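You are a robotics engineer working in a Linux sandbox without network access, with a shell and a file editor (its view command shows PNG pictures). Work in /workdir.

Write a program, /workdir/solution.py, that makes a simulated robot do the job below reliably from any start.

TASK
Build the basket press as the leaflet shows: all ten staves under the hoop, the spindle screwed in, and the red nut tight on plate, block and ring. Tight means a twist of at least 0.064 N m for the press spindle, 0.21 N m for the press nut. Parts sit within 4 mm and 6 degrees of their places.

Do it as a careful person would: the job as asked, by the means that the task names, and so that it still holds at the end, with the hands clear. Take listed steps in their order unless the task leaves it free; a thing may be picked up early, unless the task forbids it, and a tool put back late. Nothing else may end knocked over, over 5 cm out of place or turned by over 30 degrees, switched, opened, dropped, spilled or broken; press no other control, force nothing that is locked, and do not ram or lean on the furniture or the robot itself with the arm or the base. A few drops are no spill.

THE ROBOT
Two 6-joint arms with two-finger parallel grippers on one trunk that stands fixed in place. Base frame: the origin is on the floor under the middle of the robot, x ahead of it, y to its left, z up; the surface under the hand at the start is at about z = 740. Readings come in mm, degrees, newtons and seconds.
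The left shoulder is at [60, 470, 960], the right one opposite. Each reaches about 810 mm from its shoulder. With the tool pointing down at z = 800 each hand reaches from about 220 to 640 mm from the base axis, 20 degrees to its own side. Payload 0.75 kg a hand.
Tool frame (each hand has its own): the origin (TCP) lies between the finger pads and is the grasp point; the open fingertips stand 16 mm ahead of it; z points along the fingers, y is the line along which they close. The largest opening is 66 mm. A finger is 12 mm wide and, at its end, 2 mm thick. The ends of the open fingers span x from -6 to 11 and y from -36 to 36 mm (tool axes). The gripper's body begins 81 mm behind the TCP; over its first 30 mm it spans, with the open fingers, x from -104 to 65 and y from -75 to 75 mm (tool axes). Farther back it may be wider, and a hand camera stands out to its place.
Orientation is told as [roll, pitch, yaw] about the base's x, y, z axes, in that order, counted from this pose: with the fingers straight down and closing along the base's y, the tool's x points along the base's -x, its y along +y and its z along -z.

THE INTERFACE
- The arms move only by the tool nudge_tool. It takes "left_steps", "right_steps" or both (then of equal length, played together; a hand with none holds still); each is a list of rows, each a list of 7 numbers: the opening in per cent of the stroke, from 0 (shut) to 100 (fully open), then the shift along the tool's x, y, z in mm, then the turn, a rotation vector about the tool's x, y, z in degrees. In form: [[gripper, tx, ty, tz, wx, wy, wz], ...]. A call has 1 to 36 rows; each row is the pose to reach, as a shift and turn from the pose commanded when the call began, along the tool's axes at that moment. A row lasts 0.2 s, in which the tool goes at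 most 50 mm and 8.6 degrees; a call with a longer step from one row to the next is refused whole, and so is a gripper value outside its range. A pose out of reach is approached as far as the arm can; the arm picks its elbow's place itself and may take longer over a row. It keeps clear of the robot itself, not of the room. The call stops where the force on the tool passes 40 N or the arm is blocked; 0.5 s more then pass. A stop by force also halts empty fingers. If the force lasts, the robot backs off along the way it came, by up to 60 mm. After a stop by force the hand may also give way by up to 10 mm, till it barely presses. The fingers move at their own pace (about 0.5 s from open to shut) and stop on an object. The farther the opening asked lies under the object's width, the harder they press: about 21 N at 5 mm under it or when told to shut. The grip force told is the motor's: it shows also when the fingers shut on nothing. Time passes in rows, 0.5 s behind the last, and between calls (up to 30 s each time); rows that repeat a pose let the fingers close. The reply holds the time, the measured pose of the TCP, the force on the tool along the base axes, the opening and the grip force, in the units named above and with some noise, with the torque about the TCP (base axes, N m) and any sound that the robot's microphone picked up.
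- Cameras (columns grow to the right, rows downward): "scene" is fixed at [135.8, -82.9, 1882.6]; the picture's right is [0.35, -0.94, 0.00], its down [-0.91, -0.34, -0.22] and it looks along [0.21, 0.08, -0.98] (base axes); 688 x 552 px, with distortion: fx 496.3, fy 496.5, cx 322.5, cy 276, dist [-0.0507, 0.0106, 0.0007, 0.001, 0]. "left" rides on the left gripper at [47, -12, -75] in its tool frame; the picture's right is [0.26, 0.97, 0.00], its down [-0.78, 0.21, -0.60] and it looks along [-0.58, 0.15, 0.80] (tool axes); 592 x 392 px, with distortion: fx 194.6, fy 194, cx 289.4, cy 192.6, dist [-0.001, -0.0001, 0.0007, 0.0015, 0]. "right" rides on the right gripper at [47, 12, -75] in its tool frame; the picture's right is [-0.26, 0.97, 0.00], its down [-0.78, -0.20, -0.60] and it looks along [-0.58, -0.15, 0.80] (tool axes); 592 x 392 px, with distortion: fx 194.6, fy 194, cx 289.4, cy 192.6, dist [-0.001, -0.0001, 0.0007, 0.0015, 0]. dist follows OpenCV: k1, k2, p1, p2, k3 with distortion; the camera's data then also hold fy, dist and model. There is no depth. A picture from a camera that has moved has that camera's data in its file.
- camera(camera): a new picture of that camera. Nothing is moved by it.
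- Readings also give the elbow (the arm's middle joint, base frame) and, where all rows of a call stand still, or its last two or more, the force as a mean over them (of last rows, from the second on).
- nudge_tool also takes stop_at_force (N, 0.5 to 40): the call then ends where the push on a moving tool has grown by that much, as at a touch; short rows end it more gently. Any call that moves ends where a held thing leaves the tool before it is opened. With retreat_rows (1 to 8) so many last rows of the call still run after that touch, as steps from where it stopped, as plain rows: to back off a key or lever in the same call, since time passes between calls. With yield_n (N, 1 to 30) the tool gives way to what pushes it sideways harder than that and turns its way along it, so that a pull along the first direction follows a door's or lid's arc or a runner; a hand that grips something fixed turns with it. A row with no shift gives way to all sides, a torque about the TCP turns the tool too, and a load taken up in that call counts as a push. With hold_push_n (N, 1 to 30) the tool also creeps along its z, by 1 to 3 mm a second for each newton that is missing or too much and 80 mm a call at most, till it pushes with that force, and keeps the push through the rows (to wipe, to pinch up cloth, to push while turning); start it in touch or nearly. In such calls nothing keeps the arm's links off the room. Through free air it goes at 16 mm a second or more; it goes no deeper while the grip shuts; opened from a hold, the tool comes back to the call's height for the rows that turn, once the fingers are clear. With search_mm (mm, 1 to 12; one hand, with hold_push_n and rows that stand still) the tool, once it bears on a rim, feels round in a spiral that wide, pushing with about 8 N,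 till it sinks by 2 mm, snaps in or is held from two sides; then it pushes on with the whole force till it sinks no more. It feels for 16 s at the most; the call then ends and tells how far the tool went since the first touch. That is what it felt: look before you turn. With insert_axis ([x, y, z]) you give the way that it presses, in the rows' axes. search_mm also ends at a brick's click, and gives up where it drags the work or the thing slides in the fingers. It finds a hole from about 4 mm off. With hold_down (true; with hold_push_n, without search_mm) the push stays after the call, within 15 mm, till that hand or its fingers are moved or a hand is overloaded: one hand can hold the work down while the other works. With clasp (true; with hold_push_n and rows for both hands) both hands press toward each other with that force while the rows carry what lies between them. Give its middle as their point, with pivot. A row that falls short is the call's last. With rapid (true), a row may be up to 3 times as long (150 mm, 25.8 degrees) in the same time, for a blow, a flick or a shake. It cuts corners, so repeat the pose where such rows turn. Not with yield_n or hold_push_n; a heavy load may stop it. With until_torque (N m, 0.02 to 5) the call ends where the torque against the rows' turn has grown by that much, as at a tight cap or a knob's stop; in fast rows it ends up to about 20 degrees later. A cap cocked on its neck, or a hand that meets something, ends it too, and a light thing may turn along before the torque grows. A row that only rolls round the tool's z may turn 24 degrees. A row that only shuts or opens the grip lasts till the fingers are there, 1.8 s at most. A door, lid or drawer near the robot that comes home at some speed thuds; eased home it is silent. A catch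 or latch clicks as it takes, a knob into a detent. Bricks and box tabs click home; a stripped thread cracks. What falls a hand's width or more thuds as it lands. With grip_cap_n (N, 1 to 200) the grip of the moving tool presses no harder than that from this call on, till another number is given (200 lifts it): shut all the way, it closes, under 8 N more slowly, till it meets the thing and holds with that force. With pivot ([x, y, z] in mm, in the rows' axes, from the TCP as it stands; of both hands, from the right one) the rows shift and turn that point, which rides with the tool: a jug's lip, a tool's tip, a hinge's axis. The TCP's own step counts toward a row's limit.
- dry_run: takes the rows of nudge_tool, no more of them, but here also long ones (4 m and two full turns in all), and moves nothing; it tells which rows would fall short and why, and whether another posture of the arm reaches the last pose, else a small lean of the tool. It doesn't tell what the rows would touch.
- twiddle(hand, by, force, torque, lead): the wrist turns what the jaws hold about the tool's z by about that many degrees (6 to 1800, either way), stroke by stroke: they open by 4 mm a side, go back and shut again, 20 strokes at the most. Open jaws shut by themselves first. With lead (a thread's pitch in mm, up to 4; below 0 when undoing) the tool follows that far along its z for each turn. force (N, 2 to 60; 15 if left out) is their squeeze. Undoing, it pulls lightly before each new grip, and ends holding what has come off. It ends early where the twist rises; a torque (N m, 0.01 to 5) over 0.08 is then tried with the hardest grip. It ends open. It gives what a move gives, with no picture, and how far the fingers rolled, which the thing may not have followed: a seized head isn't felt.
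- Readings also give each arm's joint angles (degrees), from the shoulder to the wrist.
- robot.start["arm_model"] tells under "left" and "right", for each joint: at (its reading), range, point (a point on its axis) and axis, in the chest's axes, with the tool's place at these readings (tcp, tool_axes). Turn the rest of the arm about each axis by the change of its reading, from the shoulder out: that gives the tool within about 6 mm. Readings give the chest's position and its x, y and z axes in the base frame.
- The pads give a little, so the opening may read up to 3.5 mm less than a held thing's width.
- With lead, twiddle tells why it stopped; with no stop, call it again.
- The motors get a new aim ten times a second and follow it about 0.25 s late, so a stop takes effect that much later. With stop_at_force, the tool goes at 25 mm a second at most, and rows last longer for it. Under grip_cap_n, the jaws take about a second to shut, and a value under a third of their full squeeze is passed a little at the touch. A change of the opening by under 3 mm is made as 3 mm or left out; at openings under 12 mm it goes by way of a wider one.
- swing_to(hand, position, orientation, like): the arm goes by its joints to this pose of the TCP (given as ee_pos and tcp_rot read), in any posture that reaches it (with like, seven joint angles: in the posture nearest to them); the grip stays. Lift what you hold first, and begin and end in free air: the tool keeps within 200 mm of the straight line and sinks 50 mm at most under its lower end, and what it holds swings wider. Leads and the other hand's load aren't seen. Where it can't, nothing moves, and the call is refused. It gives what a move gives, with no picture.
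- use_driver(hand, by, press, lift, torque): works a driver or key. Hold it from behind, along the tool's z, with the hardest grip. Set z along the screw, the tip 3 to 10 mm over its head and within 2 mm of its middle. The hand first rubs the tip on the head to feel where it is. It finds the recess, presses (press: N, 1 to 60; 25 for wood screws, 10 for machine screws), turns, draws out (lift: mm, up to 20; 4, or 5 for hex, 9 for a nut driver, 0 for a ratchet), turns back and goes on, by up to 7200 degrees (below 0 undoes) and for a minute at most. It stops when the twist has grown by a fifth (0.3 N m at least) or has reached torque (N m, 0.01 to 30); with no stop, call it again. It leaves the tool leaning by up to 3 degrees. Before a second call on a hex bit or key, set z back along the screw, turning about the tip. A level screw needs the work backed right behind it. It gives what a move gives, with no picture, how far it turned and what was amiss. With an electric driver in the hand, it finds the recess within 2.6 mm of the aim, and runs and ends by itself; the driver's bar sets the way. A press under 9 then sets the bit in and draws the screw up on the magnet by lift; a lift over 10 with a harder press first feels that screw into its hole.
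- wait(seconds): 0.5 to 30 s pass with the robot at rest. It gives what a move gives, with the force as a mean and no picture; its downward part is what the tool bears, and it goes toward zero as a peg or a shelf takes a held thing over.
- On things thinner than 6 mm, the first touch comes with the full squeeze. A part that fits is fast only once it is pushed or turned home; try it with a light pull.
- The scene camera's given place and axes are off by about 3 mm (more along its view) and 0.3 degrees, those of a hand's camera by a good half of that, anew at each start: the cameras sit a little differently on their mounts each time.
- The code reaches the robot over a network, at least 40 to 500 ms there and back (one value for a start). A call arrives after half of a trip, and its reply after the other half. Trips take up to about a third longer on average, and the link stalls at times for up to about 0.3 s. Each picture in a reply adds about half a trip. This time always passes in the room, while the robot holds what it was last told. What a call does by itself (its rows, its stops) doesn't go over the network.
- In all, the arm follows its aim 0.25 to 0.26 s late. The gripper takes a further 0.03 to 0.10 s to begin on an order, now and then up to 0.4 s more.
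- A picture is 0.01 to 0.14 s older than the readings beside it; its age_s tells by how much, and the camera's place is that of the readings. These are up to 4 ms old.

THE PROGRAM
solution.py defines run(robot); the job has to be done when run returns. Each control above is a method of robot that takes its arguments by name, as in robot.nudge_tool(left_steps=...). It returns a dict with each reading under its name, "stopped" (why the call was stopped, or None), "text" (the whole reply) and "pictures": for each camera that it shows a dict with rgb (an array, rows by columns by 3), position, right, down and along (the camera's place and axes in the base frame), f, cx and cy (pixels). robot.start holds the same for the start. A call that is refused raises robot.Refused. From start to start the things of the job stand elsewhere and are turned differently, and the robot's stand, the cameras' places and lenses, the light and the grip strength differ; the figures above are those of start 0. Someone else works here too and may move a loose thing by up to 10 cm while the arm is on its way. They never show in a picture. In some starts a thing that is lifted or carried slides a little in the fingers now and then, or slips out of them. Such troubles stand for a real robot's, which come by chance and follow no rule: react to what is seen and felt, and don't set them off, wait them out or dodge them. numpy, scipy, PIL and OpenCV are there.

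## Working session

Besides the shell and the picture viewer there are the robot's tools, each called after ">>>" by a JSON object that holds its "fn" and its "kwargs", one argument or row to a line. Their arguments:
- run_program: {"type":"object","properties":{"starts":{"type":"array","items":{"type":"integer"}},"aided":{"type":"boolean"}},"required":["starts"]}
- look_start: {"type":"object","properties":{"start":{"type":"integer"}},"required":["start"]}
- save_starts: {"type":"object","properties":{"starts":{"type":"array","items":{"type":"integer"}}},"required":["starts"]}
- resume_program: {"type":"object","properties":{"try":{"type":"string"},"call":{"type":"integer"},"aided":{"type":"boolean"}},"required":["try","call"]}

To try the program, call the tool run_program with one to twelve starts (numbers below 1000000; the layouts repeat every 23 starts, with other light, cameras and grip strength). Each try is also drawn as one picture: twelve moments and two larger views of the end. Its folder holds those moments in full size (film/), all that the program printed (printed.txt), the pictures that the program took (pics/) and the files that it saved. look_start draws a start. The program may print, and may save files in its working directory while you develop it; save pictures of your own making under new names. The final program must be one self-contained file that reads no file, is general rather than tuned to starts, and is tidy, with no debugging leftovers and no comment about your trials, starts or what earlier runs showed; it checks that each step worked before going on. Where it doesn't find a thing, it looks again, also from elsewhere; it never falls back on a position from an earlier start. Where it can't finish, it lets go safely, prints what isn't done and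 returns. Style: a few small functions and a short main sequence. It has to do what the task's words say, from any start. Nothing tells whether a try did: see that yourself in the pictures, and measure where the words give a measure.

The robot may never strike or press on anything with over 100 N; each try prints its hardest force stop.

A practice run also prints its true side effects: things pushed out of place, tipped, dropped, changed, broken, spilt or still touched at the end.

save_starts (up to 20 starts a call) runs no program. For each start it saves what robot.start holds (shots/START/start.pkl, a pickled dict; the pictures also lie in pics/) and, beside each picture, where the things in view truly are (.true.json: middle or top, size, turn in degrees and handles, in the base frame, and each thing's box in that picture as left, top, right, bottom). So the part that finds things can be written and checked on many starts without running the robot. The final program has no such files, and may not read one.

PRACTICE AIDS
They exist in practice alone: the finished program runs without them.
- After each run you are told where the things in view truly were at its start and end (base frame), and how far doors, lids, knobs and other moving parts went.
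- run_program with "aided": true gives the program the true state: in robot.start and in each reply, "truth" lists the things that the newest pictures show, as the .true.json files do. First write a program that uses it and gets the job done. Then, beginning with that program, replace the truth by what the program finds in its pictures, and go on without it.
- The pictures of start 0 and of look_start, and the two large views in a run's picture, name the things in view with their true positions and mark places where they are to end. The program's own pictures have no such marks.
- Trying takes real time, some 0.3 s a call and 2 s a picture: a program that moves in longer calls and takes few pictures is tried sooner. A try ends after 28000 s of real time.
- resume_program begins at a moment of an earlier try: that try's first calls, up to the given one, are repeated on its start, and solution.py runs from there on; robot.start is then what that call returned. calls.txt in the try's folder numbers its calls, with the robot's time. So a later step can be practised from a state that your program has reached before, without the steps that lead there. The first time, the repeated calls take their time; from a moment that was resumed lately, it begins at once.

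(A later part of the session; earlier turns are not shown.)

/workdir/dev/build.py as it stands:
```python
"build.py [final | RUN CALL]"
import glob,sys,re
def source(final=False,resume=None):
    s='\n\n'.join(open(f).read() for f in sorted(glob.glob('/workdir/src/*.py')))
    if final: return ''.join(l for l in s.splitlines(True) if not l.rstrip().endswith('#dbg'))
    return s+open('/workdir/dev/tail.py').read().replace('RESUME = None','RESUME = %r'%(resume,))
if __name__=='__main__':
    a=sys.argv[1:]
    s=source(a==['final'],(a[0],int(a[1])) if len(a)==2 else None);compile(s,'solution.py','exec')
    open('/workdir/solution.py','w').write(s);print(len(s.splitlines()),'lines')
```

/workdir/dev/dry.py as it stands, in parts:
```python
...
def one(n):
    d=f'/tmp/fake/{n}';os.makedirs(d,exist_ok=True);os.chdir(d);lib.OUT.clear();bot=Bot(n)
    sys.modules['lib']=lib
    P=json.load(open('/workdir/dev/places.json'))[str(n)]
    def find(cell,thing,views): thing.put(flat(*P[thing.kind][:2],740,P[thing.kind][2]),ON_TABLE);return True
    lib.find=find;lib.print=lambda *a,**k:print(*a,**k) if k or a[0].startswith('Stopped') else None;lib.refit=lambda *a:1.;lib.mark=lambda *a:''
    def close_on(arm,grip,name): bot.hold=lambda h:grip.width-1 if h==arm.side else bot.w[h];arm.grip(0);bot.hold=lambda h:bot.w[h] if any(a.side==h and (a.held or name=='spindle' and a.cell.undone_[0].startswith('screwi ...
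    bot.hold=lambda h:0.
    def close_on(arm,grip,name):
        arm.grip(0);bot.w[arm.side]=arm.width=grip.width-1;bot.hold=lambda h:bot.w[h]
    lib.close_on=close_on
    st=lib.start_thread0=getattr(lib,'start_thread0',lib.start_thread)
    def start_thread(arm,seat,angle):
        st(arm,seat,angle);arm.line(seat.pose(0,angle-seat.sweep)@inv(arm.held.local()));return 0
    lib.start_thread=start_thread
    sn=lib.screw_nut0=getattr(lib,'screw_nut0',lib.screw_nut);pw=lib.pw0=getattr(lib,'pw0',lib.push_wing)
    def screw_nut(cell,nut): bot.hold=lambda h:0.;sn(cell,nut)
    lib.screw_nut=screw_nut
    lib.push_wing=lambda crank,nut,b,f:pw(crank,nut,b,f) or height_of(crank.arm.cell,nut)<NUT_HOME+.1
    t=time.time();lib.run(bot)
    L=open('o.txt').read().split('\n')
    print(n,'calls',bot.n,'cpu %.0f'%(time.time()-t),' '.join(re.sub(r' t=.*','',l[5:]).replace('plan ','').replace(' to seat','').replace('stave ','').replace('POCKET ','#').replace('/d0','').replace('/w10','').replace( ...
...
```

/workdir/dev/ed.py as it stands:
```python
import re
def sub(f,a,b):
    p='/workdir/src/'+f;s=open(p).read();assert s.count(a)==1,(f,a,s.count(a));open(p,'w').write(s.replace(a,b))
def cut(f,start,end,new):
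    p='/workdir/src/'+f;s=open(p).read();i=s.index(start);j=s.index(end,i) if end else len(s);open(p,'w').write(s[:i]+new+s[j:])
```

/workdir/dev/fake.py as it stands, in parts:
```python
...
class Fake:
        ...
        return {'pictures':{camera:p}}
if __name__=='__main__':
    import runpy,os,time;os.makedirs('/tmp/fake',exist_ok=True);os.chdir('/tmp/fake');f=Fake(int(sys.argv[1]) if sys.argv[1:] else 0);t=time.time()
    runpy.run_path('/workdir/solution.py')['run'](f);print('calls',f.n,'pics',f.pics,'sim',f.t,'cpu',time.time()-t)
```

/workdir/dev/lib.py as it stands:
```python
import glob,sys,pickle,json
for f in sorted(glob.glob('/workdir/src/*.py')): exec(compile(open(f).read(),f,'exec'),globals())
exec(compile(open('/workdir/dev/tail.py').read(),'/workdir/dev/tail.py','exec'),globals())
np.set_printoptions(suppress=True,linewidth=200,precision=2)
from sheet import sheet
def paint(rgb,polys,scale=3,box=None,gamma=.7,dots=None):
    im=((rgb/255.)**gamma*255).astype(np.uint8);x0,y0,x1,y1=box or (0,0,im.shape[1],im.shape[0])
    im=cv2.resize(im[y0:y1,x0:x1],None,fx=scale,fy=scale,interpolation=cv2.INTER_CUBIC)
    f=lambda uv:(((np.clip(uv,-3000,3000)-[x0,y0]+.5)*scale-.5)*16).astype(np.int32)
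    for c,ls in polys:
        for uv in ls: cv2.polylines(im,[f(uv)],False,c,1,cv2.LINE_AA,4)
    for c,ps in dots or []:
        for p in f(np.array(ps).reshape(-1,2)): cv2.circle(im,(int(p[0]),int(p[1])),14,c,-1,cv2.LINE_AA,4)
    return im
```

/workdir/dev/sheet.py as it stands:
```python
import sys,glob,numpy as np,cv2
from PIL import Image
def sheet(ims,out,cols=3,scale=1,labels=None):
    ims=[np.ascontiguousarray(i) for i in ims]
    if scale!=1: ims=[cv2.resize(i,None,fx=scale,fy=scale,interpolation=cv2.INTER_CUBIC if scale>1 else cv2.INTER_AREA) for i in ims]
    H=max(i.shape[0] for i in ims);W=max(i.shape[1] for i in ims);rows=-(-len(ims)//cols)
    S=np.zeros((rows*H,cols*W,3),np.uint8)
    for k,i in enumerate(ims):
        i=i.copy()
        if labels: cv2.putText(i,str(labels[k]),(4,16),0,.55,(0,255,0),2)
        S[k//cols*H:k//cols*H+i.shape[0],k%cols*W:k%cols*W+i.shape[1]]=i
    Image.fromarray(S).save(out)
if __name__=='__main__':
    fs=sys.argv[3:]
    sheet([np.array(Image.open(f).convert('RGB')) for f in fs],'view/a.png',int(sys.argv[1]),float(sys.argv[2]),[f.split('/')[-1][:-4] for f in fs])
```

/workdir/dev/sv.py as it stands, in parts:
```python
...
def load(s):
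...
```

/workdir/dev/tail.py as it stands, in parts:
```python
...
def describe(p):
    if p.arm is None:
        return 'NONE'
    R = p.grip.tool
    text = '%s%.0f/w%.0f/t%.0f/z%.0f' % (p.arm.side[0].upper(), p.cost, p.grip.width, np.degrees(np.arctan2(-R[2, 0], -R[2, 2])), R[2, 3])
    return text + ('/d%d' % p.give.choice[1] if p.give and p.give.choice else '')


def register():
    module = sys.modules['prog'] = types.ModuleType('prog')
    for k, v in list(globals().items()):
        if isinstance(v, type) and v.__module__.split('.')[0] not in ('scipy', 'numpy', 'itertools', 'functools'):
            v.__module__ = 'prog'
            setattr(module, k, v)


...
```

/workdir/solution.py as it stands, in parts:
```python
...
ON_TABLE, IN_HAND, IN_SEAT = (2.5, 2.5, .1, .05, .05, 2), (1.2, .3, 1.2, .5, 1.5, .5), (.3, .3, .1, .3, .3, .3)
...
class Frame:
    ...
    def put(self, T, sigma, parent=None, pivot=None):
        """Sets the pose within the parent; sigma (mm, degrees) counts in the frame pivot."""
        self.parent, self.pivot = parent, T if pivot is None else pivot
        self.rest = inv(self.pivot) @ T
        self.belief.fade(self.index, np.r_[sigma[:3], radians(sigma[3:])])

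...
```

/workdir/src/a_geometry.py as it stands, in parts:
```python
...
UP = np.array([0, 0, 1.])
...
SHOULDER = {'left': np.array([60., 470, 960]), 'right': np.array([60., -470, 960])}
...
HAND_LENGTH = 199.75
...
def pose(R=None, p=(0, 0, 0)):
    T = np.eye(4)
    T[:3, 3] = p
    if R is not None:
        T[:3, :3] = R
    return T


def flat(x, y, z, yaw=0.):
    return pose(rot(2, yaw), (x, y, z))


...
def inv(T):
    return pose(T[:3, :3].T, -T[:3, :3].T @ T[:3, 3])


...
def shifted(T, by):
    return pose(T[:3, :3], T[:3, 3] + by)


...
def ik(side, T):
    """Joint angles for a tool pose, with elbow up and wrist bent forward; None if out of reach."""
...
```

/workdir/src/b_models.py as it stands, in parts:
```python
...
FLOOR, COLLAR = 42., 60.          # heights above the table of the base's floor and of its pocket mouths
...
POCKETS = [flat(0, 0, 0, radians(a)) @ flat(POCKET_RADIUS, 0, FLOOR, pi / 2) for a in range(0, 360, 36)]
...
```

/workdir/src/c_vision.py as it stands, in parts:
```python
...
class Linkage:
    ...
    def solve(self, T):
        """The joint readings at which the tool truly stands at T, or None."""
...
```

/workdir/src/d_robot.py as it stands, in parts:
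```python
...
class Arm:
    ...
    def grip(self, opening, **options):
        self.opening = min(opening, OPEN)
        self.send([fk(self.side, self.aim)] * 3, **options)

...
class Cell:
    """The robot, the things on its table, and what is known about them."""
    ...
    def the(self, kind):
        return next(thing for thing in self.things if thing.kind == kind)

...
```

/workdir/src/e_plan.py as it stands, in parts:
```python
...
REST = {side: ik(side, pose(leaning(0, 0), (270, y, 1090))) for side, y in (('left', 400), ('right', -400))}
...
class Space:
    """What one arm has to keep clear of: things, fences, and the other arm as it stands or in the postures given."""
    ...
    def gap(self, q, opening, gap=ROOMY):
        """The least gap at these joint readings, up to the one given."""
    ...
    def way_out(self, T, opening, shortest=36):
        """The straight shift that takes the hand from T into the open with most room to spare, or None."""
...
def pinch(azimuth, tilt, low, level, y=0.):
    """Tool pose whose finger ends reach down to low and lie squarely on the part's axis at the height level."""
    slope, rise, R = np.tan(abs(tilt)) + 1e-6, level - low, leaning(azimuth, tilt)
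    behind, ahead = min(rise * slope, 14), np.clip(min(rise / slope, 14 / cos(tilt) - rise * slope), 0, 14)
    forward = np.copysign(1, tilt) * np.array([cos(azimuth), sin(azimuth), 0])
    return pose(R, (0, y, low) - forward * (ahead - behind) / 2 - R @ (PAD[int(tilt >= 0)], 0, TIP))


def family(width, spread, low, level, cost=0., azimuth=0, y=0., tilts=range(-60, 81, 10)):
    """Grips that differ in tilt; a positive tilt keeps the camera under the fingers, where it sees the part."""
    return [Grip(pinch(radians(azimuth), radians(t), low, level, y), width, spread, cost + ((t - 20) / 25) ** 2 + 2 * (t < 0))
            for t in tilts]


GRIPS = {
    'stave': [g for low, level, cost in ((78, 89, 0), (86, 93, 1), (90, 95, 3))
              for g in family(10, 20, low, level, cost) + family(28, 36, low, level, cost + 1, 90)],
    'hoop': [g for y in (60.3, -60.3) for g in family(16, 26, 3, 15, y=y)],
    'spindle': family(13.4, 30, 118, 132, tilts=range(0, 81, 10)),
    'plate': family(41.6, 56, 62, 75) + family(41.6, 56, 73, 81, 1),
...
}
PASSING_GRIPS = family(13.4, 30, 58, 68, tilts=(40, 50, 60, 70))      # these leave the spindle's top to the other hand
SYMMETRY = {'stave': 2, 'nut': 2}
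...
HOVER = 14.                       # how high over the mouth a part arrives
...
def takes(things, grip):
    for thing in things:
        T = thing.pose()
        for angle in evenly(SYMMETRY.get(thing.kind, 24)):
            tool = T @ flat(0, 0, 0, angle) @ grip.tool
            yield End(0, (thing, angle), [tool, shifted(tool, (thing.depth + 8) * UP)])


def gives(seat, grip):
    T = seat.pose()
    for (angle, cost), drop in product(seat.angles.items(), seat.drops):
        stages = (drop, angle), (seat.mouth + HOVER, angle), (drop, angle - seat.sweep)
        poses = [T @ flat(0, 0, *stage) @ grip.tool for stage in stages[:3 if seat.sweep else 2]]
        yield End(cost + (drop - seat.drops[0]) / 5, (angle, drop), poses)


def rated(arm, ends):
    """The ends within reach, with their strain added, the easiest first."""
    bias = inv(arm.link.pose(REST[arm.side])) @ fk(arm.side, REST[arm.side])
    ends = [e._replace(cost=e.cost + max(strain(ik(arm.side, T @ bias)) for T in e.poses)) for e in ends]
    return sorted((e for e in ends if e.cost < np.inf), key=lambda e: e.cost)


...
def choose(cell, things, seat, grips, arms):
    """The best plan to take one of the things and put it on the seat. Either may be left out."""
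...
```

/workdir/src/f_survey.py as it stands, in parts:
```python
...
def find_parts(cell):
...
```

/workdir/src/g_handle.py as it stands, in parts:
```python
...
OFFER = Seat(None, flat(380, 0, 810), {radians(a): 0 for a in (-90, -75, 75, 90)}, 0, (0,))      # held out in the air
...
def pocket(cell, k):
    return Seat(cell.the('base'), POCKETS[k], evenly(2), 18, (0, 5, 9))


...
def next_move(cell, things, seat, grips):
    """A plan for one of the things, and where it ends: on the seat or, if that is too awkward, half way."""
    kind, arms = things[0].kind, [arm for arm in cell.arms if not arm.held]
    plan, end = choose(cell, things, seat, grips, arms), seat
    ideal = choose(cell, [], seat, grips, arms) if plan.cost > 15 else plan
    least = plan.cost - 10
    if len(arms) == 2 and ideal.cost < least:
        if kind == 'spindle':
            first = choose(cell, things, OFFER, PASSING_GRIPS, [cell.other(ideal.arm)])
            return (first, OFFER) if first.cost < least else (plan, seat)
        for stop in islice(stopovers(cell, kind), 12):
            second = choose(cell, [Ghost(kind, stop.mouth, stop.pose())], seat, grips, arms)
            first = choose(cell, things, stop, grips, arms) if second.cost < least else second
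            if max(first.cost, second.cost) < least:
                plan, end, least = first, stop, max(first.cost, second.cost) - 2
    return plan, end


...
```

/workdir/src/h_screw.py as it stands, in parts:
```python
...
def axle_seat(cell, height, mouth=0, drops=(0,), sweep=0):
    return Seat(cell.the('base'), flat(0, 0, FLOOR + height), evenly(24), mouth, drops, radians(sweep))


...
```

```bash
cd /workdir && export OMP_NUM_THREADS=1 OPENBLAS_NUM_THREADS=1 && cat > dev/u5.py <<'E'
import lib,os
from lib import *
from fake import Fake
os.chdir('/tmp/fake')
def setup(n):
    P=json.load(open('/workdir/dev/places.json'))[str(n)]
    def find(cell,thing,views): thing.put(flat(*P[thing.kind][:2],740,P[thing.kind][2]),ON_TABLE);return True
    lib.find=find;lib.refit=lambda *a:1.;lib.mark=lambda *a:'';lib.calibrate=lambda *a:0;lib.scan=lambda *a:[]
    bot=Fake(n);cell=Cell(bot);find_parts(cell)
    for a in cell.arms: a.link.q=REST[a.side]
    return cell
if __name__=='__main__':
  for n in map(int,sys.argv[1:]):
    cell=setup(n)
    for k in (0,1,9):
        seat=pocket(cell,k)
        for arm in cell.arms:
            res=[]
            for az,w in ((0,10),(90,28)):
              for t in range(0,101,10):
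                for a in (0,pi):
                    T=seat.pose(0,a)@pinch(radians(az),radians(t),86,93)
                    T2=shifted(T,32*UP)
                    d=max(norm(X[:3,3]-HAND_LENGTH*X[:3,2]-SHOULDER[arm.side]) for X in (T,T2))
                    q=ik(arm.side,T2)
                    res.append((round(d),w,t,None if q is None else np.degrees(q).round().astype(int).tolist()))
            print(n,k,arm.side,*sorted(res,key=lambda r:r[0])[:3])
E
python3 dev/u5.py 5 16
```

```text
5 0 left (612, 28, 100, None) (620, 28, 80, None) (621, 28, 90, None)
5 0 right (589, 28, 100, [52, 72, 43, -118, 61, 125]) (597, 28, 80, [50, 70, 32, -87, 48, 97]) (598, 28, 90, [50, 73, 33, -103, 52, 111])
5 1 left (524, 10, 100, [-31, 57, 74, -153, 56, 160]) (539, 10, 80, [-32, 53, 66, -129, 28, 137]) (539, 10, 90, [-32, 57, 67, -144, 39, 151])
5 1 right (537, 28, 100, [42, 60, 69, -173, 49, 174]) (555, 28, 80, [42, 56, 59, -161, 16, 163]) (555, 28, 90, [42, 60, 60, -169, 30, 171])
5 9 left (555, 28, 100, [-45, 63, 61, 167, 45, -170]) (573, 28, 80, [-44, 61, 50, 141, 14, -144]) (573, 28, 90, [-44, 64, 51, 160, 27, -162])
5 9 right (513, 10, 100, [28, 56, 78, 149, 59, -158]) (528, 10, 80, [29, 51, 71, 127, 32, -136]) (528, 10, 90, [29, 55, 71, 141, 43, -149])
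16 0 left (613, 28, 100, None) (620, 28, 80, None) (622, 28, 90, None)
16 0 right (591, 28, 100, [52, 73, 41, -118, 61, 125]) (599, 28, 80, [50, 71, 30, -86, 49, 96]) (600, 28, 90, [50, 74, 31, -102, 51, 109])
16 1 left (526, 10, 100, [-31, 58, 73, -152, 55, 159]) (542, 10, 80, [-32, 53, 65, -128, 28, 135]) (542, 10, 90, [-32, 57, 66, -143, 39, 150])
16 1 right (539, 28, 100, [42, 60, 68, -172, 48, 174]) (557, 28, 80, [42, 57, 58, -160, 16, 162]) (557, 28, 90, [42, 60, 59, -169, 30, 170])
16 9 left (557, 28, 100, [-44, 64, 60, 168, 45, -170]) (575, 28, 80, [-44, 61, 49, 142, 13, -144]) (575, 28, 90, [-44, 64, 50, 161, 26, -163])
16 9 right (515, 10, 100, [28, 56, 77, 149, 58, -158]) (530, 10, 80, [29, 51, 70, 127, 31, -136]) (530, 10, 90, [29, 55, 71, 141, 43, -149])
```

```bash
cd /workdir && export OMP_NUM_THREADS=1 OPENBLAS_NUM_THREADS=1 && python3 - <<'E'
import pickle,json
r=pickle.load(open('shots/5/start.pkl','rb'))
for h in ('left','right'):
    m=r['arm_model'][h]
    print(h,[j['range'] for j in m['joints']] if isinstance(m,dict) and 'joints' in m else m)
import glob
f=glob.glob('shots/5/pics/*scene*.true.json')[0]
print([t['name'] for t in json.load(open(f))] if isinstance(json.load(open(f)),list) else json.load(open(f)).keys())
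E
tail -30 runs/031_start0/printed.txt | cut -c1-200; ls runs/031_start0 | grep -v ck0 | head -20; ls view; ls /workdir
```

```text
left {'at': [49.56, 2.64, 0.0, 78.63, -0.01, 99.65, 49.38], 'range': [[-175.0, 175.0], [-104.0, 70.0], [0.0, 0.0], [2.0, 178.0], [-175.0, 175.0], [-105.0, 126.0], [-175.0, 175.0]], 'point': [[60.0, 470.0, -48.0], [60.0, 470.0, 0.0], [60.0, 470.0, 0.0], [107.5, 414.2, 296.9], [235.8, 263.8, 327.3], [299.9, 188.6, 342.5], [298.8, 189.8, 237.8]], 'axis': [[0.0, 0.0, -1.0], [0.761, 0.6487, 0.0], [0.0, 0.0, 0.0], [0.761, 0.6487, 0.0], [-0.6412, 0.7522, -0.1519], [0.761, 0.6487, 0.0001], [0.0103, -0.0122, 0.9999]], 'slides': [False, False, False, False, False, False, False], 'tcp': [297.9, 191.0, 142.8], 'tool_axes': [[-1.0, 0.0022, 0.0095], [0.0024, 0.9999, 0.0122], [-0.0095, 0.0122, -0.9999]]}
right {'at': [61.68, 23.87, 0.0, 56.78, 0.0, 100.27, 61.29], 'range': [[-175.0, 175.0], [-104.0, 70.0], [0.0, 0.0], [2.0, 178.0], [-175.0, 175.0], [-105.0, 126.0], [-175.0, 175.0]], 'point': [[60.0, -470.0, -48.1], [60.0, -470.0, 0.0], [60.0, -470.0, 0.0], [143.4, -315.2, 250.2], [237.1, -141.5, 282.7], [283.9, -54.6, 299.0], [283.1, -56.1, 194.3]], 'axis': [[0.0, 0.0, 1.0], [-0.8803, 0.4745, 0.0], [0.0, 0.0, 0.0], [-0.8803, 0.4745, 0.0], [0.4682, 0.8686, 0.1625], [-0.8803, 0.4745, 0.0], [-0.0075, -0.0141, -0.9999]], 'slides': [False, False, False, False, False, False, False], 'tcp': [282.4, -57.4, 99.3], 'tool_axes': [[-1.0, -0.006, 0.0068], [-0.0061, 0.9999, -0.014], [-0.0067, -0.0141, -0.9999]]}
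dict_keys(['time_s', 'things'])
Stopped: the spindle is not where it was.
Not done: screwing the spindle in, the plate, the block, the ring, starting the nut, tightening the nut
calls.txt
film
film.png
log.pkl
o.txt
pics
printed.txt
solution.py
start.pkl
a.png
a1.png
a2.png
a3.png
b.png
m0.png
m1.png
m2.png
m3.png
dev
pics
runs
shots
solution.py
src
start0
view
```

```bash
cd /workdir && export OMP_NUM_THREADS=1 OPENBLAS_NUM_THREADS=1 && cat > dev/u6.py <<'E'
from u5 import *
n=int(sys.argv[1]);cell=setup(n)
base=cell.the('base')
for t,P in zip([t for t in cell.things if t.kind=='stave'],POCKETS): t.put(P,IN_SEAT['stave'],base)
cell.the('hoop').put(flat(0,0,FLOOR+85),IN_SEAT['hoop'],base)
seat=axle_seat(cell,-1,1,(0,),70);sp=cell.the('spindle')
for arm in cell.arms:
    print(arm.side,'take',describe(choose(cell,[sp],None,GRIPS['spindle'],[arm])),'give',describe(choose(cell,[],seat,GRIPS['spindle'],[arm])))
    p=choose(cell,[sp],seat,GRIPS['spindle'],[arm]);print(describe(p))
    if p.arm:
        a=p.give.choice[0]
        for b in np.linspace(a,a-seat.sweep,6):
            q=ik(arm.side,seat.pose(-5,b)@p.grip.tool);print(None if q is None else np.degrees(q).round())
p=choose(cell,[sp],OFFER,PASSING_GRIPS,[cell.arms[1]]);print(describe(p),np.degrees(p.give.choice[0]))
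r=cell.arms[1];r.link.q=r.link.solve(p.give.poses[0]);r.held=sp;sp.put(inv(p.grip.tool),IN_HAND,r.link);sp.depth=0;r.opening=0
l=cell.arms[0];space=Space(cell,l)
for g in GRIPS['spindle']:
    print([ (round(e.cost),round(min(space.gap(l.link.solve(T),g.spread) for T in e.poses),1), space.way_out(e.poses[0],g.spread) is not None) for e in rated(l,takes([sp],g))[:7]])
E
python3 dev/u6.py 0; python3 dev/u6.py 10
```

```text
left take NONE give L1/w13/t40/z137/d0
NONE
right take R0/w13/t20/z136 give R5/w13/t60/z135/d0
R6/w13/t60/z135/d0
[ 37.  50.  59.  65.  36. -81.]
[ 41.  45.  68.  65.  19. -74.]
[ 46.  44.  71.  12.   5. -13.]
[ 51.  45.  69. -64.  17.  72.]
[ 55.  49.  61. -65.  34.  81.]
[ 58.  57.  45. -61.  52.  81.]
R1/w13/t40/z77/d0 90.0
[(8, np.float64(-39.0), True), (8, np.float64(-37.3), False), (9, np.float64(-38.0), True), (9, np.float64(-37.5), True), (10, np.float64(-37.3), False), (11, np.float64(-37.9), True), (11, np.float64(-37.7), True)]
[(0, np.float64(-35.2), True), (0, np.float64(-38.9), True), (0, np.float64(-36.3), True), (0, np.float64(-38.4), True), (0, np.float64(-36.8), True), (0, np.float64(-37.9), True), (0, np.float64(-36.3), True)]
[(0, np.float64(-36.9), True), (0, np.float64(-37.1), True), (0, np.float64(-35.4), True), (0, np.float64(-38.0), True), (0, np.float64(-35.4), True), (0, np.float64(-38.6), True), (0, np.float64(-35.4), True)]
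[(0, np.float64(-31.2), True), (0, np.float64(-32.0), True), (0, np.float64(-30.6), True), (0, np.float64(-32.0), True), (0, np.float64(-30.1), True), (0, np.float64(-33.0), True), (0, np.float64(-30.6), True)]
[(0, np.float64(-22.2), True), (0, np.float64(-24.5), True), (0, np.float64(-20.7), True), (0, np.float64(-27.8), True), (0, np.float64(-20.4), True), (0, np.float64(-31.6), True), (0, np.float64(-24.5), True)]
[(1, np.float64(-17.4), True), (1, np.float64(-31.4), True), (1, np.float64(-14.8), True), (1, np.float64(-28.0), True), (1, np.float64(-13.0), True), (1, np.float64(-25.6), True), (1, np.float64(-21.5), True)]
[(1, np.float64(-28.5), True), (1, np.float64(-14.0), True), (1, np.float64(-15.2), True), (1, np.float64(-26.4), True), (1, np.float64(-13.0), True), (1, np.float64(-16.8), True), (1, np.float64(-9.8), True)]
[(1, np.float64(-28.2), True), (1, np.float64(-13.5), True), (1, np.float64(-24.5), True), (1, np.float64(-11.5), True), (1, np.float64(-14.6), True), (2, np.float64(-17.5), True), (2, np.float64(-8.0), True)]
[(1, np.float64(-28.2), True), (1, np.float64(-13.0), True), (2, np.float64(-23.1), True), (2, np.float64(-10.1), True), (2, np.float64(-17.5), True), (3, np.float64(-6.2), True), (3, np.float64(-14.8), True)]
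left take NONE give L0/w13/t20/z136/d0
NONE
right take R0/w13/t20/z136 give NONE
NONE
R1/w13/t40/z77/d0 90.0
[(8, np.float64(-39.0), True), (8, np.float64(-37.3), False), (9, np.float64(-38.0), True), (9, np.float64(-37.5), True), (10, np.float64(-37.3), False), (11, np.float64(-37.9), True), (11, np.float64(-37.7), True)]
[(0, np.float64(-35.2), True), (0, np.float64(-38.9), True), (0, np.float64(-36.3), True), (0, np.float64(-38.4), True), (0, np.float64(-36.8), True), (0, np.float64(-37.9), True), (0, np.float64(-36.3), True)]
[(0, np.float64(-36.9), True), (0, np.float64(-37.1), True), (0, np.float64(-35.4), True), (0, np.float64(-38.0), True), (0, np.float64(-35.4), True), (0, np.float64(-38.6), True), (0, np.float64(-35.4), True)]
[(0, np.float64(-31.2), True), (0, np.float64(-32.0), True), (0, np.float64(-30.6), True), (0, np.float64(-32.0), True), (0, np.float64(-30.1), True), (0, np.float64(-33.0), True), (0, np.float64(-30.6), True)]
[(0, np.float64(-22.2), True), (0, np.float64(-24.5), True), (0, np.float64(-20.7), True), (0, np.float64(-27.8), True), (0, np.float64(-20.4), True), (0, np.float64(-31.6), True), (0, np.float64(-24.5), True)]
[(1, np.float64(-17.4), True), (1, np.float64(-31.4), True), (1, np.float64(-14.8), True), (1, np.float64(-28.0), True), (1, np.float64(-13.0), True), (1, np.float64(-25.6), True), (1, np.float64(-21.5), True)]
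[(1, np.float64(-28.5), True), (1, np.float64(-14.0), True), (1, np.float64(-15.2), True), (1, np.float64(-26.4), True), (1, np.float64(-13.0), True), (1, np.float64(-16.8), True), (1, np.float64(-9.8), True)]
[(1, np.float64(-28.2), True), (1, np.float64(-13.5), True), (1, np.float64(-24.5), True), (1, np.float64(-11.5), True), (1, np.float64(-14.6), True), (2, np.float64(-17.5), True), (2, np.float64(-8.0), True)]
[(1, np.float64(-28.2), True), (1, np.float64(-13.0), True), (2, np.float64(-23.1), True), (2, np.float64(-10.1), True), (2, np.float64(-17.5), True), (3, np.float64(-6.2), True), (3, np.float64(-14.8), True)]
```

```bash
cd /workdir && export OMP_NUM_THREADS=1 OPENBLAS_NUM_THREADS=1 && python3 - <<'E'
import sys;sys.path.insert(0,'dev')
from ed import *
sub('e_plan.py',"""        stages = (drop, angle), (seat.mouth + HOVER, angle), (drop, angle - seat.sweep)
        poses = [T @ flat(0, 0, *stage) @ grip.tool for stage in stages[:3 if seat.sweep else 2]]
""","""        swept = [(drop, angle - share * seat.sweep) for share in (.25, .5, .75, 1) if seat.sweep]
        poses = [T @ flat(0, 0, *stage) @ grip.tool for stage in [(drop, angle), (seat.mouth + HOVER, angle), *swept]]
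""")
sub('e_plan.py',"tilts=(40, 50, 60, 70))","tilts=(70, 80))")
sub('e_plan.py',"""              for g in family(10, 20, low, level, cost) + family(28, 36, low, level, cost + 1, 90)],""",
"""              for g in family(10, 20, low, level, cost) + family(28, 36, low, level, cost + 1, 90)]
    + [g for azimuth in (72, 108) for g in family(29.5, 38, 82, 90, 20, azimuth, tilts=range(40, 81, 10))],""")
E
python3 dev/u6.py 0 | sed 's/np.float64//g' | cut -c1-200; python3 dev/u6.py 10 | sed 's/np.float64//g' | head -4;  python3 dev/u6.py 17 | sed 's/np.float64//g' | head -12 | cut -c1-200
```

```text
left take NONE give L1/w13/t40/z137/d0
NONE
right take R0/w13/t20/z136 give R14/w13/t70/z133/d0
R15/w13/t70/z133/d0
[ 33.  59.  47.  77.  54. -96.]
[  36.   50.   65.   90.   37. -106.]
[  40.   46.   74.  112.   22. -121.]
[  46.   44.   78.  167.   12. -169.]
[  51.   45.   76. -122.   18.  129.]
[ 55.  49.  68. -95.  33. 109.]
R7/w13/t70/z73/d0 90.0
[(8, (-20.0), True), (8, (-24.5), True), (9, (-22.3), True), (9, (-23.2), True), (10, (-22.8), True), (11, (-25.0), True), (11, (-22.5), True)]
[(0, (-7.4), True), (0, (-12.4), True), (0, (-5.1), True), (0, (-16.4), True), (0, (-3.9), True), (0, (-20.0), True), (0, (-5.1), True)]
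[(0, (1.1), True), (0, (-6.0), True), (0, (8.1), True), (0, (-10.7), True), (0, (8.1), True), (0, (-16.6), True), (0, (8.1), True)]
[(0, (7.1), True), (0, (-1.6), True), (0, (8.3), True), (0, (-7.0), True), (0, (8.3), True), (0, (-11.3), True), (0, (8.3), True)]
[(0, (8.3), True), (0, (5.4), True), (0, (8.5), True), (0, (-3.1), True), (0, (8.4), True), (0, (-8.2), True), (0, (5.4), True)]
[(1, (7.2), True), (1, (-24.2), True), (1, (7.8), True), (1, (-10.8), True), (1, (8.4), True), (1, (-5.1), True), (1, (3.4), True)]
[(1, (-15.2), True), (1, (8.3), True), (1, (8.5), True), (1, (-6.7), True), (1, (8.5), True), (1, (1.9), True), (1, (8.5), True)]
[(1, (-14.6), True), (1, (8.5), True), (1, (-9.7), True), (1, (8.5), True), (1, (7.3), True), (2, (5.2), True), (2, (8.5), True)]
[(1, (-26.2), True), (1, (8.5), True), (2, (-11.9), True), (2, (8.6), True), (2, (4.4), True), (3, (8.5), True), (3, (1.0), True)]
left take NONE give L0/w13/t20/z136/d0
NONE
right take R0/w13/t20/z136 give NONE
NONE
left take NONE give L0/w13/t30/z137/d0
NONE
right take R0/w13/t20/z136 give NONE
NONE
R8/w13/t70/z73/d0 90.0
[(8, (-20.0), True), (8, (-24.5), True), (9, (-22.3), True), (9, (-23.2), True), (10, (-22.8), True), (11, (-25.0), True), (11, (-22.5), True)]
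[(0, (-7.4), True), (0, (-12.4), True), (0, (-5.1), True), (0, (-16.4), True), (0, (-3.9), True), (0, (-20.0), True), (0, (-5.1), True)]
[(0, (1.1), True), (0, (-6.0), True), (0, (8.1), True), (0, (-10.7), True), (0, (8.1), True), (0, (-16.6), True), (0, (8.1), True)]
[(0, (7.1), True), (0, (-1.6), True), (0, (8.3), True), (0, (-7.0), True), (0, (8.3), True), (0, (-11.3), True), (0, (8.3), True)]
[(0, (8.3), True), (0, (5.4), True), (0, (8.5), True), (0, (-3.1), True), (0, (8.4), True), (0, (-8.2), True), (0, (5.4), True)]
[(1, (7.2), True), (1, (-24.2), True), (1, (7.8), True), (1, (-10.8), True), (1, (8.4), True), (1, (-5.1), True), (1, (3.4), True)]
[(1, (-15.2), True), (1, (8.3), True), (1, (8.5), True), (1, (-6.7), True), (1, (8.5), True), (1, (1.9), True), (1, (8.5), True)]
```

```bash
cd /workdir && export OMP_NUM_THREADS=1 OPENBLAS_NUM_THREADS=1 && python3 - <<'E'
import sys;sys.path.insert(0,'dev')
from ed import *
sub('e_plan.py',"family(13.4, 30, 58, 68, tilts=(70, 80))","family(13.4, 30, 58, 68, -6, tilts=(70, 80))")
sub('g_handle.py',"if plan.cost > 15 else plan","if plan.cost > 12 else plan")
E
(timeout 560 python3 dev/dry.py 5 10 11 2>&1 | tail -12 | cut -c1-1000) > /tmp/d1.txt & (timeout 560 python3 dev/dry.py 16 0 17 2>&1 | tail -12 | cut -c1-1000) > /tmp/d2.txt; wait; cat /tmp/d1.txt /tmp/d2.txt
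```

```text
Stopped: a place is out of the right arm's reach.
5 calls 756 cpu 98 #0  L7/t50>636,20 R39/w30/t60 #3  L6e/t40 #4  L12e/t30/d9 #1  L7/t50 #2  L5/t40/d5 #9  L8/t50/d9>534,-13 R5/t50 #7  L4/t40>545,-46 R4e/t30 #8  L8/t50/d9>534,-13 R5/t40/d5 #5  L8/t50/d9 #6  L6/t40/d5 hoop R10/w16/t40/d8 spindle R5/w13/t50 strokes right 70 R0/w13/t50 plate R9/w42/t50/d28 block R3/w52/t40/d3 ring R8/w36/t40/d8 nut L19/w30/t40/d1>360,0 nut R4/w30/t50 crank right [40.69 55.  ]
10 calls 630 cpu 114 #0  L3/t40 #1  L1/t20 #2  L1/t20 #3  L1/t10 #4  L1/t10 #9  L15e/t30/d9 #8  L3/t40 #5  L1/t10 #7  L1/t20 #6  L1/t10 hoop L14/w16/t40/d8 spindle R2/w13/t70>380,0 spindle L0/w13/t20 strokes left 100 L0/w13/t20 plate R6/w42/t50/d1>360,0 plate L3/w42/t20/d12 block R6/w52/t40/d1>360,0 block L2/w52/t20/d3 ring R8/w36/t20/d1>360,0 ring L6/w36/t30/d3 nut L2/w30/t20 crank left [-34.51  25.  ]
11 calls 669 cpu 84 #0  L5/t50>585,-31 R5e/t40 #3  L6e/t40 #4  L12e/t30/d9 #1  L6/t50 #2  L5/t40/d5 #9  L7/t50/d9>483,-64 R1/t30 #8  L8/t50/d9>483,-64 R1/t20 #7  L7/t40>494,-97 R1/t20 #5  L9/t50/d9 #6  L9/t40/d5 hoop R8/w16/t30/d8 spindle R0/w13/t30 strokes right 100 R0/w13/t30 plate R4/w42/t30/d12 block R2/w52/t30/d3 ring R6/w36/t30/d3 nut R6/w30/t40 crank right [40.2 35. ]
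16 calls 695 cpu 80 #0  L8/t50>639,20 R41/w30/t60 #3  L5e/t40 #4  L12e/t30/d9 #1  L8/t50 #2  L5/t40/d5 #9  L8/t50/d9>537,-13 R5/t50 #7  L5/t40>548,-46 R4e/t40 #8  L8/t50/d9>537,-13 R5/t40/d5 #5  L9/t50/d9 #6  L11/t50/d9 hoop R10/w16/t40/d8 spindle R5/w13/t50 strokes right 70 R0/w13/t50 plate R8/w42/t50/d28 block R4/w52/t40/d3 ring R10/w36/t40/d8 nut R5/w30/t50 crank right [40.57 55.  ]
0 calls 620 cpu 78 #0  L10e/t50 #1  L1/t30 #2  L1/t20 #3  L1/t20 #4  L12e/t30/d9 #9  L2/t20>486,35 R4/t50 #8  L2/t20>486,35 R2/t40 #7  L2/t40 #6  L1/t30 #5  L2/t20 hoop R11/w16/t40/d8 spindle R1/w13/t70>380,0 spindle L1/w13/t40 strokes left 100 L0/w13/t40 plate R9/w42/t50/d28 block R8/w52/t40/d3 ring R7/w36/t40/d8 nut L7/w30/t30 crank left [-41.97  40.  ]
17 calls 587 cpu 80 #0  L6e/t40 #1  L1/t30 #4  L1/t20 #2  L1/t20 #3  L1/t10 #8  L6e/t40 #9  L15e/t40/d9 #7  L1/t30 #6  L1/t20 #5  L1/t10 hoop L8/w16/t30/d8 spindle R2/w13/t70>380,0 spindle L0/w13/t30 strokes left 100 L0/w13/t20 plate R13/w42/t60/d28 block R20/w52/t50/d3 ring R9/w36/t50/d3 nut L2/w30/t20 crank left [-38.65  30.  ]
```

```bash
cd /workdir && for s in 0 1 3 8 17 21; do echo == $s; grep -E "STEP|TROUBLE|END" runs/031_start$s/o.txt | cut -c1-110 | tail -6; done; python3 dev/build.py
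```

```text
== 0
  40 STEP the first five staves t=157 cpu=72
 189 STEP the other five staves t=410 cpu=101
 335 STEP the hoop t=676 cpu=138
 381 STEP starting the spindle t=775 cpu=170
 421 STEP screwing the spindle in t=866 cpu=194
 429 END t=902 cpu=197
== 1
 208 TROUBLE the stave is not where it was t=471 cpu=117
 300 STEP the other five staves t=625 cpu=137
 571 STEP the hoop t=1111 cpu=217
 604 TROUBLE the hoop is not in its place t=1178 cpu=237
 665 TROUBLE the hoop is not in its place t=1339 cpu=278
 722 END t=1583 cpu=356
== 3
 140 TROUBLE the fingers missed the stave t=396 cpu=83
 151 TROUBLE the stave is not where it was t=426 cpu=88
 160 TROUBLE the stave is not where it was t=457 cpu=91
 169 TROUBLE the stave is not where it was t=484 cpu=95
 178 TROUBLE the stave is not where it was t=512 cpu=100
 186 END t=545 cpu=102
== 8
   0 STEP finding the parts t=0 cpu=1
  42 STEP the first five staves t=172 cpu=59
 133 TROUBLE the stave does not go into its place t=309 cpu=81
 338 END t=691 cpu=129
== 17
 706 TROUBLE the plate does not go into its place t=1503 cpu=284
 822 TROUBLE a place is out of the left arm's reach t=1740 cpu=322
 969 TROUBLE the plate does not go into its place t=2028 cpu=378
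1061 TROUBLE the plate is not in its place t=2210 cpu=409
1091 TROUBLE the plate is not where it was t=2319 cpu=438
1118 END t=2447 cpu=514
== 21
 423 TROUBLE the stave is not in its place t=706 cpu=149
 513 STEP the hoop t=840 cpu=172
 517 TROUBLE the hoop is not where it was t=860 cpu=180
 578 STEP starting the spindle t=991 cpu=203
 650 STEP screwing the spindle in t=1106 cpu=225
 654 END t=1127 cpu=227
1862 lines
```

>>> {"fn": "run_program", "kwargs": {
  "starts": [0,5],
  "aided": true
}}

```text
start 0: the program crashed; ended at 0 s after 0 calls; force stops 0; side effects: none; picture: runs/032_start0/film.png
truly, at the start (base frame, mm): oak stave middle [404.0, 340.0, 800.0], turned -91.0 degrees; oak stave middle [404.0, 298.0, 800.0], turned -91.0 degrees; oak stave middle [403.0, 256.0, 800.0], turned -91.0 degrees; oak stave middle [403.0, 214.0, 800.0], turned -91.0 degrees; oak stave middle [402.0, 172.0, 800.0], turned -91.0 degrees; oak stave middle [484.0, 340.0, 800.0], turned -91.0 degrees; oak stave middle [484.0, 298.0, 800.0], turned -91.0 degrees; oak stave middle [483.0, 256.0, 800.0], turned -91.0 degrees; oak stave middle [483.0, 214.0, 800.0], turned -91.0 degrees; oak stave middle [482.0, 172.0, 800.0], turned -91.0 degrees; basket hoop middle [598.0, -126.0, 749.0], turned -75.0 degrees; press plate middle [739.0, -366.0, 784.0], turned -80.0 degrees; pressure block middle [306.0, -347.0, 751.0], turned -99.0 degrees; thrust ring middle [333.0, -151.0, 745.0], turned -152.0 degrees; press spindle middle [482.0, -315.0, 819.0], turned -93.0 degrees; press nut middle [407.0, 50.0, 753.0], turned 139.0 degrees
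truly, at the end (base frame, mm): oak stave middle [404.0, 340.0, 800.0], turned -91.0 degrees; oak stave middle [404.0, 298.0, 800.0], turned -91.0 degrees; oak stave middle [403.0, 256.0, 800.0], turned -91.0 degrees; oak stave middle [403.0, 214.0, 800.0], turned -91.0 degrees; oak stave middle [402.0, 172.0, 800.0], turned -91.0 degrees; oak stave middle [484.0, 340.0, 800.0], turned -91.0 degrees; oak stave middle [484.0, 298.0, 800.0], turned -91.0 degrees; oak stave middle [483.0, 256.0, 800.0], turned -91.0 degrees; oak stave middle [483.0, 214.0, 800.0], turned -91.0 degrees; oak stave middle [482.0, 172.0, 800.0], turned -91.0 degrees; basket hoop middle [598.0, -126.0, 749.0], turned -75.0 degrees; press plate middle [739.0, -366.0, 784.0], turned -80.0 degrees; pressure block middle [306.0, -347.0, 751.0], turned -99.0 degrees; thrust ring middle [333.0, -151.0, 745.0], turned -152.0 degrees; press spindle middle [482.0, -315.0, 819.0], turned -93.0 degrees; press nut middle [407.0, 50.0, 753.0], turned 139.0 degrees
Traceback (most recent call last):
  File "solution.py", line 1856, in run
    job(LOG[0])
    ~~~^^^^^^^^
  File "solution.py", line 1739, in run
    say('STEP', undone[0], mark(cell, undone))  #dbg
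                           ~~~~^^^^^^^^^^^^^^
  File "solution.py", line 1800, in mark
    register()
    ~~~~~~~~^^
  File "solution.py", line 1792, in register
    v.__module__ = 'prog'
    ^^^^^^^^^^^^
TypeError: cannot set '__module__' attribute of immutable type 'collections.defaultdict'

start 5: the program crashed; ended at 0 s after 0 calls; force stops 0; side effects: none; picture: runs/032_start5/film.png
truly, at the start (base frame, mm): oak stave middle [502.0, 328.0, 800.0], turned -82.0 degrees; oak stave middle [508.0, 287.0, 800.0], turned -82.0 degrees; oak stave middle [514.0, 245.0, 800.0], turned -82.0 degrees; oak stave middle [519.0, 203.0, 800.0], turned -82.0 degrees; oak stave middle [525.0, 162.0, 800.0], turned -82.0 degrees; oak stave middle [581.0, 339.0, 800.0], turned -82.0 degrees; oak stave middle [587.0, 298.0, 800.0], turned -82.0 degrees; oak stave middle [593.0, 256.0, 800.0], turned -82.0 degrees; oak stave middle [599.0, 215.0, 800.0], turned -82.0 degrees; oak stave middle [605.0, 173.0, 800.0], turned -82.0 degrees; basket hoop middle [370.0, -87.0, 749.0], turned -19.0 degrees; press plate middle [667.0, -125.0, 784.0], turned -102.0 degrees; pressure block middle [433.0, -253.0, 751.0], turned 73.0 degrees; thrust ring middle [415.0, -359.0, 745.0], turned -57.0 degrees; press spindle middle [567.0, -266.0, 819.0], turned -99.0 degrees; press nut middle [714.0, 250.0, 753.0], turned -60.0 degrees
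truly, at the end (base frame, mm): oak stave middle [502.0, 328.0, 800.0], turned -82.0 degrees; oak stave middle [508.0, 287.0, 800.0], turned -82.0 degrees; oak stave middle [514.0, 245.0, 800.0], turned -82.0 degrees; oak stave middle [519.0, 203.0, 800.0], turned -82.0 degrees; oak stave middle [525.0, 162.0, 800.0], turned -82.0 degrees; oak stave middle [581.0, 339.0, 800.0], turned -82.0 degrees; oak stave middle [587.0, 298.0, 800.0], turned -82.0 degrees; oak stave middle [593.0, 256.0, 800.0], turned -82.0 degrees; oak stave middle [599.0, 215.0, 800.0], turned -82.0 degrees; oak stave middle [605.0, 173.0, 800.0], turned -82.0 degrees; basket hoop middle [370.0, -87.0, 749.0], turned -19.0 degrees; press plate middle [667.0, -125.0, 784.0], turned -102.0 degrees; pressure block middle [433.0, -253.0, 751.0], turned 73.0 degrees; thrust ring middle [415.0, -359.0, 745.0], turned -57.0 degrees; press spindle middle [567.0, -266.0, 819.0], turned -99.0 degrees; press nut middle [714.0, 250.0, 753.0], turned -60.0 degrees
Traceback (most recent call last):
  File "solution.py", line 1856, in run
    job(LOG[0])
    ~~~^^^^^^^^
  File "solution.py", line 1739, in run
    say('STEP', undone[0], mark(cell, undone))  #dbg
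                           ~~~~^^^^^^^^^^^^^^
  File "solution.py", line 1800, in mark
    register()
    ~~~~~~~~^^
  File "solution.py", line 1792, in register
    v.__module__ = 'prog'
    ^^^^^^^^^^^^
TypeError: cannot set '__module__' attribute of immutable type 'collections.defaultdict'
```

```bash
cd /workdir && export OMP_NUM_THREADS=1 OPENBLAS_NUM_THREADS=1 && sed -i "s/'itertools', 'functools')/'itertools', 'functools', 'collections', 'contextlib')/" dev/tail.py && python3 dev/build.py && cd dev && timeout 20 python3 fake.py 0 2>&1 | tail -3; head -3 /tmp/fake/o.txt
```

```text
1862 lines
   0 STEP finding the parts t=0 cpu=0
  21   find base []
  21   find leaflet []
```

>>> {"fn": "run_program", "kwargs": {
  "starts": [0,5],
  "aided": true
}}

```text
start 0: the program ran to its end; ended at 2228 s after 1082 calls; force stops 0; side effects: none; picture: runs/033_start0/film.png
truly, at the start (base frame, mm): oak stave middle [404.0, 340.0, 800.0], turned -91.0 degrees; oak stave middle [404.0, 298.0, 800.0], turned -91.0 degrees; oak stave middle [403.0, 256.0, 800.0], turned -91.0 degrees; oak stave middle [403.0, 214.0, 800.0], turned -91.0 degrees; oak stave middle [402.0, 172.0, 800.0], turned -91.0 degrees; oak stave middle [484.0, 340.0, 800.0], turned -91.0 degrees; oak stave middle [484.0, 298.0, 800.0], turned -91.0 degrees; oak stave middle [483.0, 256.0, 800.0], turned -91.0 degrees; oak stave middle [483.0, 214.0, 800.0], turned -91.0 degrees; oak stave middle [482.0, 172.0, 800.0], turned -91.0 degrees; basket hoop middle [598.0, -126.0, 749.0], turned -75.0 degrees; press plate middle [739.0, -366.0, 784.0], turned -80.0 degrees; pressure block middle [306.0, -347.0, 751.0], turned -99.0 degrees; thrust ring middle [333.0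, -151.0, 745.0], turned -152.0 degrees; press spindle middle [482.0, -315.0, 819.0], turned -93.0 degrees; press nut middle [407.0, 50.0, 753.0], turned 139.0 degrees
truly, at the end (base frame, mm): oak stave middle [527.0, -20.0, 832.0], turned 162.0 degrees; oak stave middle [591.0, 2.0, 832.0], turned 55.0 degrees; oak stave middle [501.0, 67.0, 832.0], turned 54.0 degrees; oak stave middle [562.0, 87.0, 832.0], turned 162.0 degrees; oak stave middle [589.0, 67.0, 832.0], turned 126.0 degrees; oak stave middle [488.0, 35.0, 832.0], turned 91.0 degrees; oak stave middle [499.0, 1.0, 832.0], turned 126.0 degrees; oak stave middle [563.0, -19.0, 832.0], turned -162.0 degrees; oak stave middle [528.0, 90.0, 832.0], turned -163.0 degrees; oak stave middle [601.0, 35.0, 832.0], turned -90.0 degrees; basket hoop middle [545.0, 33.0, 876.0], turned -38.0 degrees; press plate middle [544.0, 36.0, 826.0], turned -43.0 degrees; pressure block middle [544.0, 35.0, 881.0], turned 180.0 degrees; thrust ring middle [546.0, 35.0, 897.0], turned 90.0 degrees; press nut middle [545.0, 35.0, 915.0], turned 83.0 degrees; pressure gauge middle [468.0, 520.0, 790.0], turned -90.0 degrees
The press is built.

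start 5: the program ran to its end; ended at 518 s after 198 calls; force stops 0; side effects: none; picture: runs/033_start5/film.png
truly, at the start (base frame, mm): oak stave middle [502.0, 328.0, 800.0], turned -82.0 degrees; oak stave middle [508.0, 287.0, 800.0], turned -82.0 degrees; oak stave middle [514.0, 245.0, 800.0], turned -82.0 degrees; oak stave middle [519.0, 203.0, 800.0], turned -82.0 degrees; oak stave middle [525.0, 162.0, 800.0], turned -82.0 degrees; oak stave middle [581.0, 339.0, 800.0], turned -82.0 degrees; oak stave middle [587.0, 298.0, 800.0], turned -82.0 degrees; oak stave middle [593.0, 256.0, 800.0], turned -82.0 degrees; oak stave middle [599.0, 215.0, 800.0], turned -82.0 degrees; oak stave middle [605.0, 173.0, 800.0], turned -82.0 degrees; basket hoop middle [370.0, -87.0, 749.0], turned -19.0 degrees; press plate middle [667.0, -125.0, 784.0], turned -102.0 degrees; pressure block middle [433.0, -253.0, 751.0], turned 73.0 degrees; thrust ring middle [415.0, -359.0, 745.0], turned -57.0 degrees; press spindle middle [567.0, -266.0, 819.0], turned -99.0 degrees; press nut middle [714.0, 250.0, 753.0], turned -60.0 degrees
truly, at the end (base frame, mm): oak stave middle [501.0, 328.0, 800.0], turned -82.0 degrees; oak stave middle [641.0, 19.0, 832.0], turned -54.0 degrees; oak stave middle [513.0, 245.0, 800.0], turned -82.0 degrees; oak stave middle [519.0, 203.0, 800.0], turned -82.0 degrees; oak stave middle [525.0, 162.0, 800.0], turned -82.0 degrees; oak stave middle [580.0, 340.0, 800.0], turned -82.0 degrees; oak stave middle [586.0, 298.0, 800.0], turned -82.0 degrees; oak stave middle [592.0, 256.0, 800.0], turned -82.0 degrees; oak stave middle [598.0, 215.0, 800.0], turned -82.0 degrees; basket hoop middle [370.0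, -87.0, 749.0], turned -19.0 degrees; press plate middle [667.0, -125.0, 784.0], turned -102.0 degrees; pressure block middle [433.0, -253.0, 751.0], turned 73.0 degrees; thrust ring middle [415.0, -359.0, 745.0], turned -57.0 degrees; press spindle middle [567.0, -266.0, 819.0], turned -99.0 degrees; press nut middle [714.0, 250.0, 753.0], turned -60.0 degrees; pressure gauge middle [518.0, 470.0, 790.0], turned -90.0 degrees
Trying again: the place for the stave is not where it was.
Trying again: the place for the stave is not where it was.
Stopped: neither hand can bring the stave to its place.
Not done: the first five staves, the other five staves, the hoop, starting the spindle, screwing the spindle in, the plate, the block, the ring, starting the nut, tightening the nut
```

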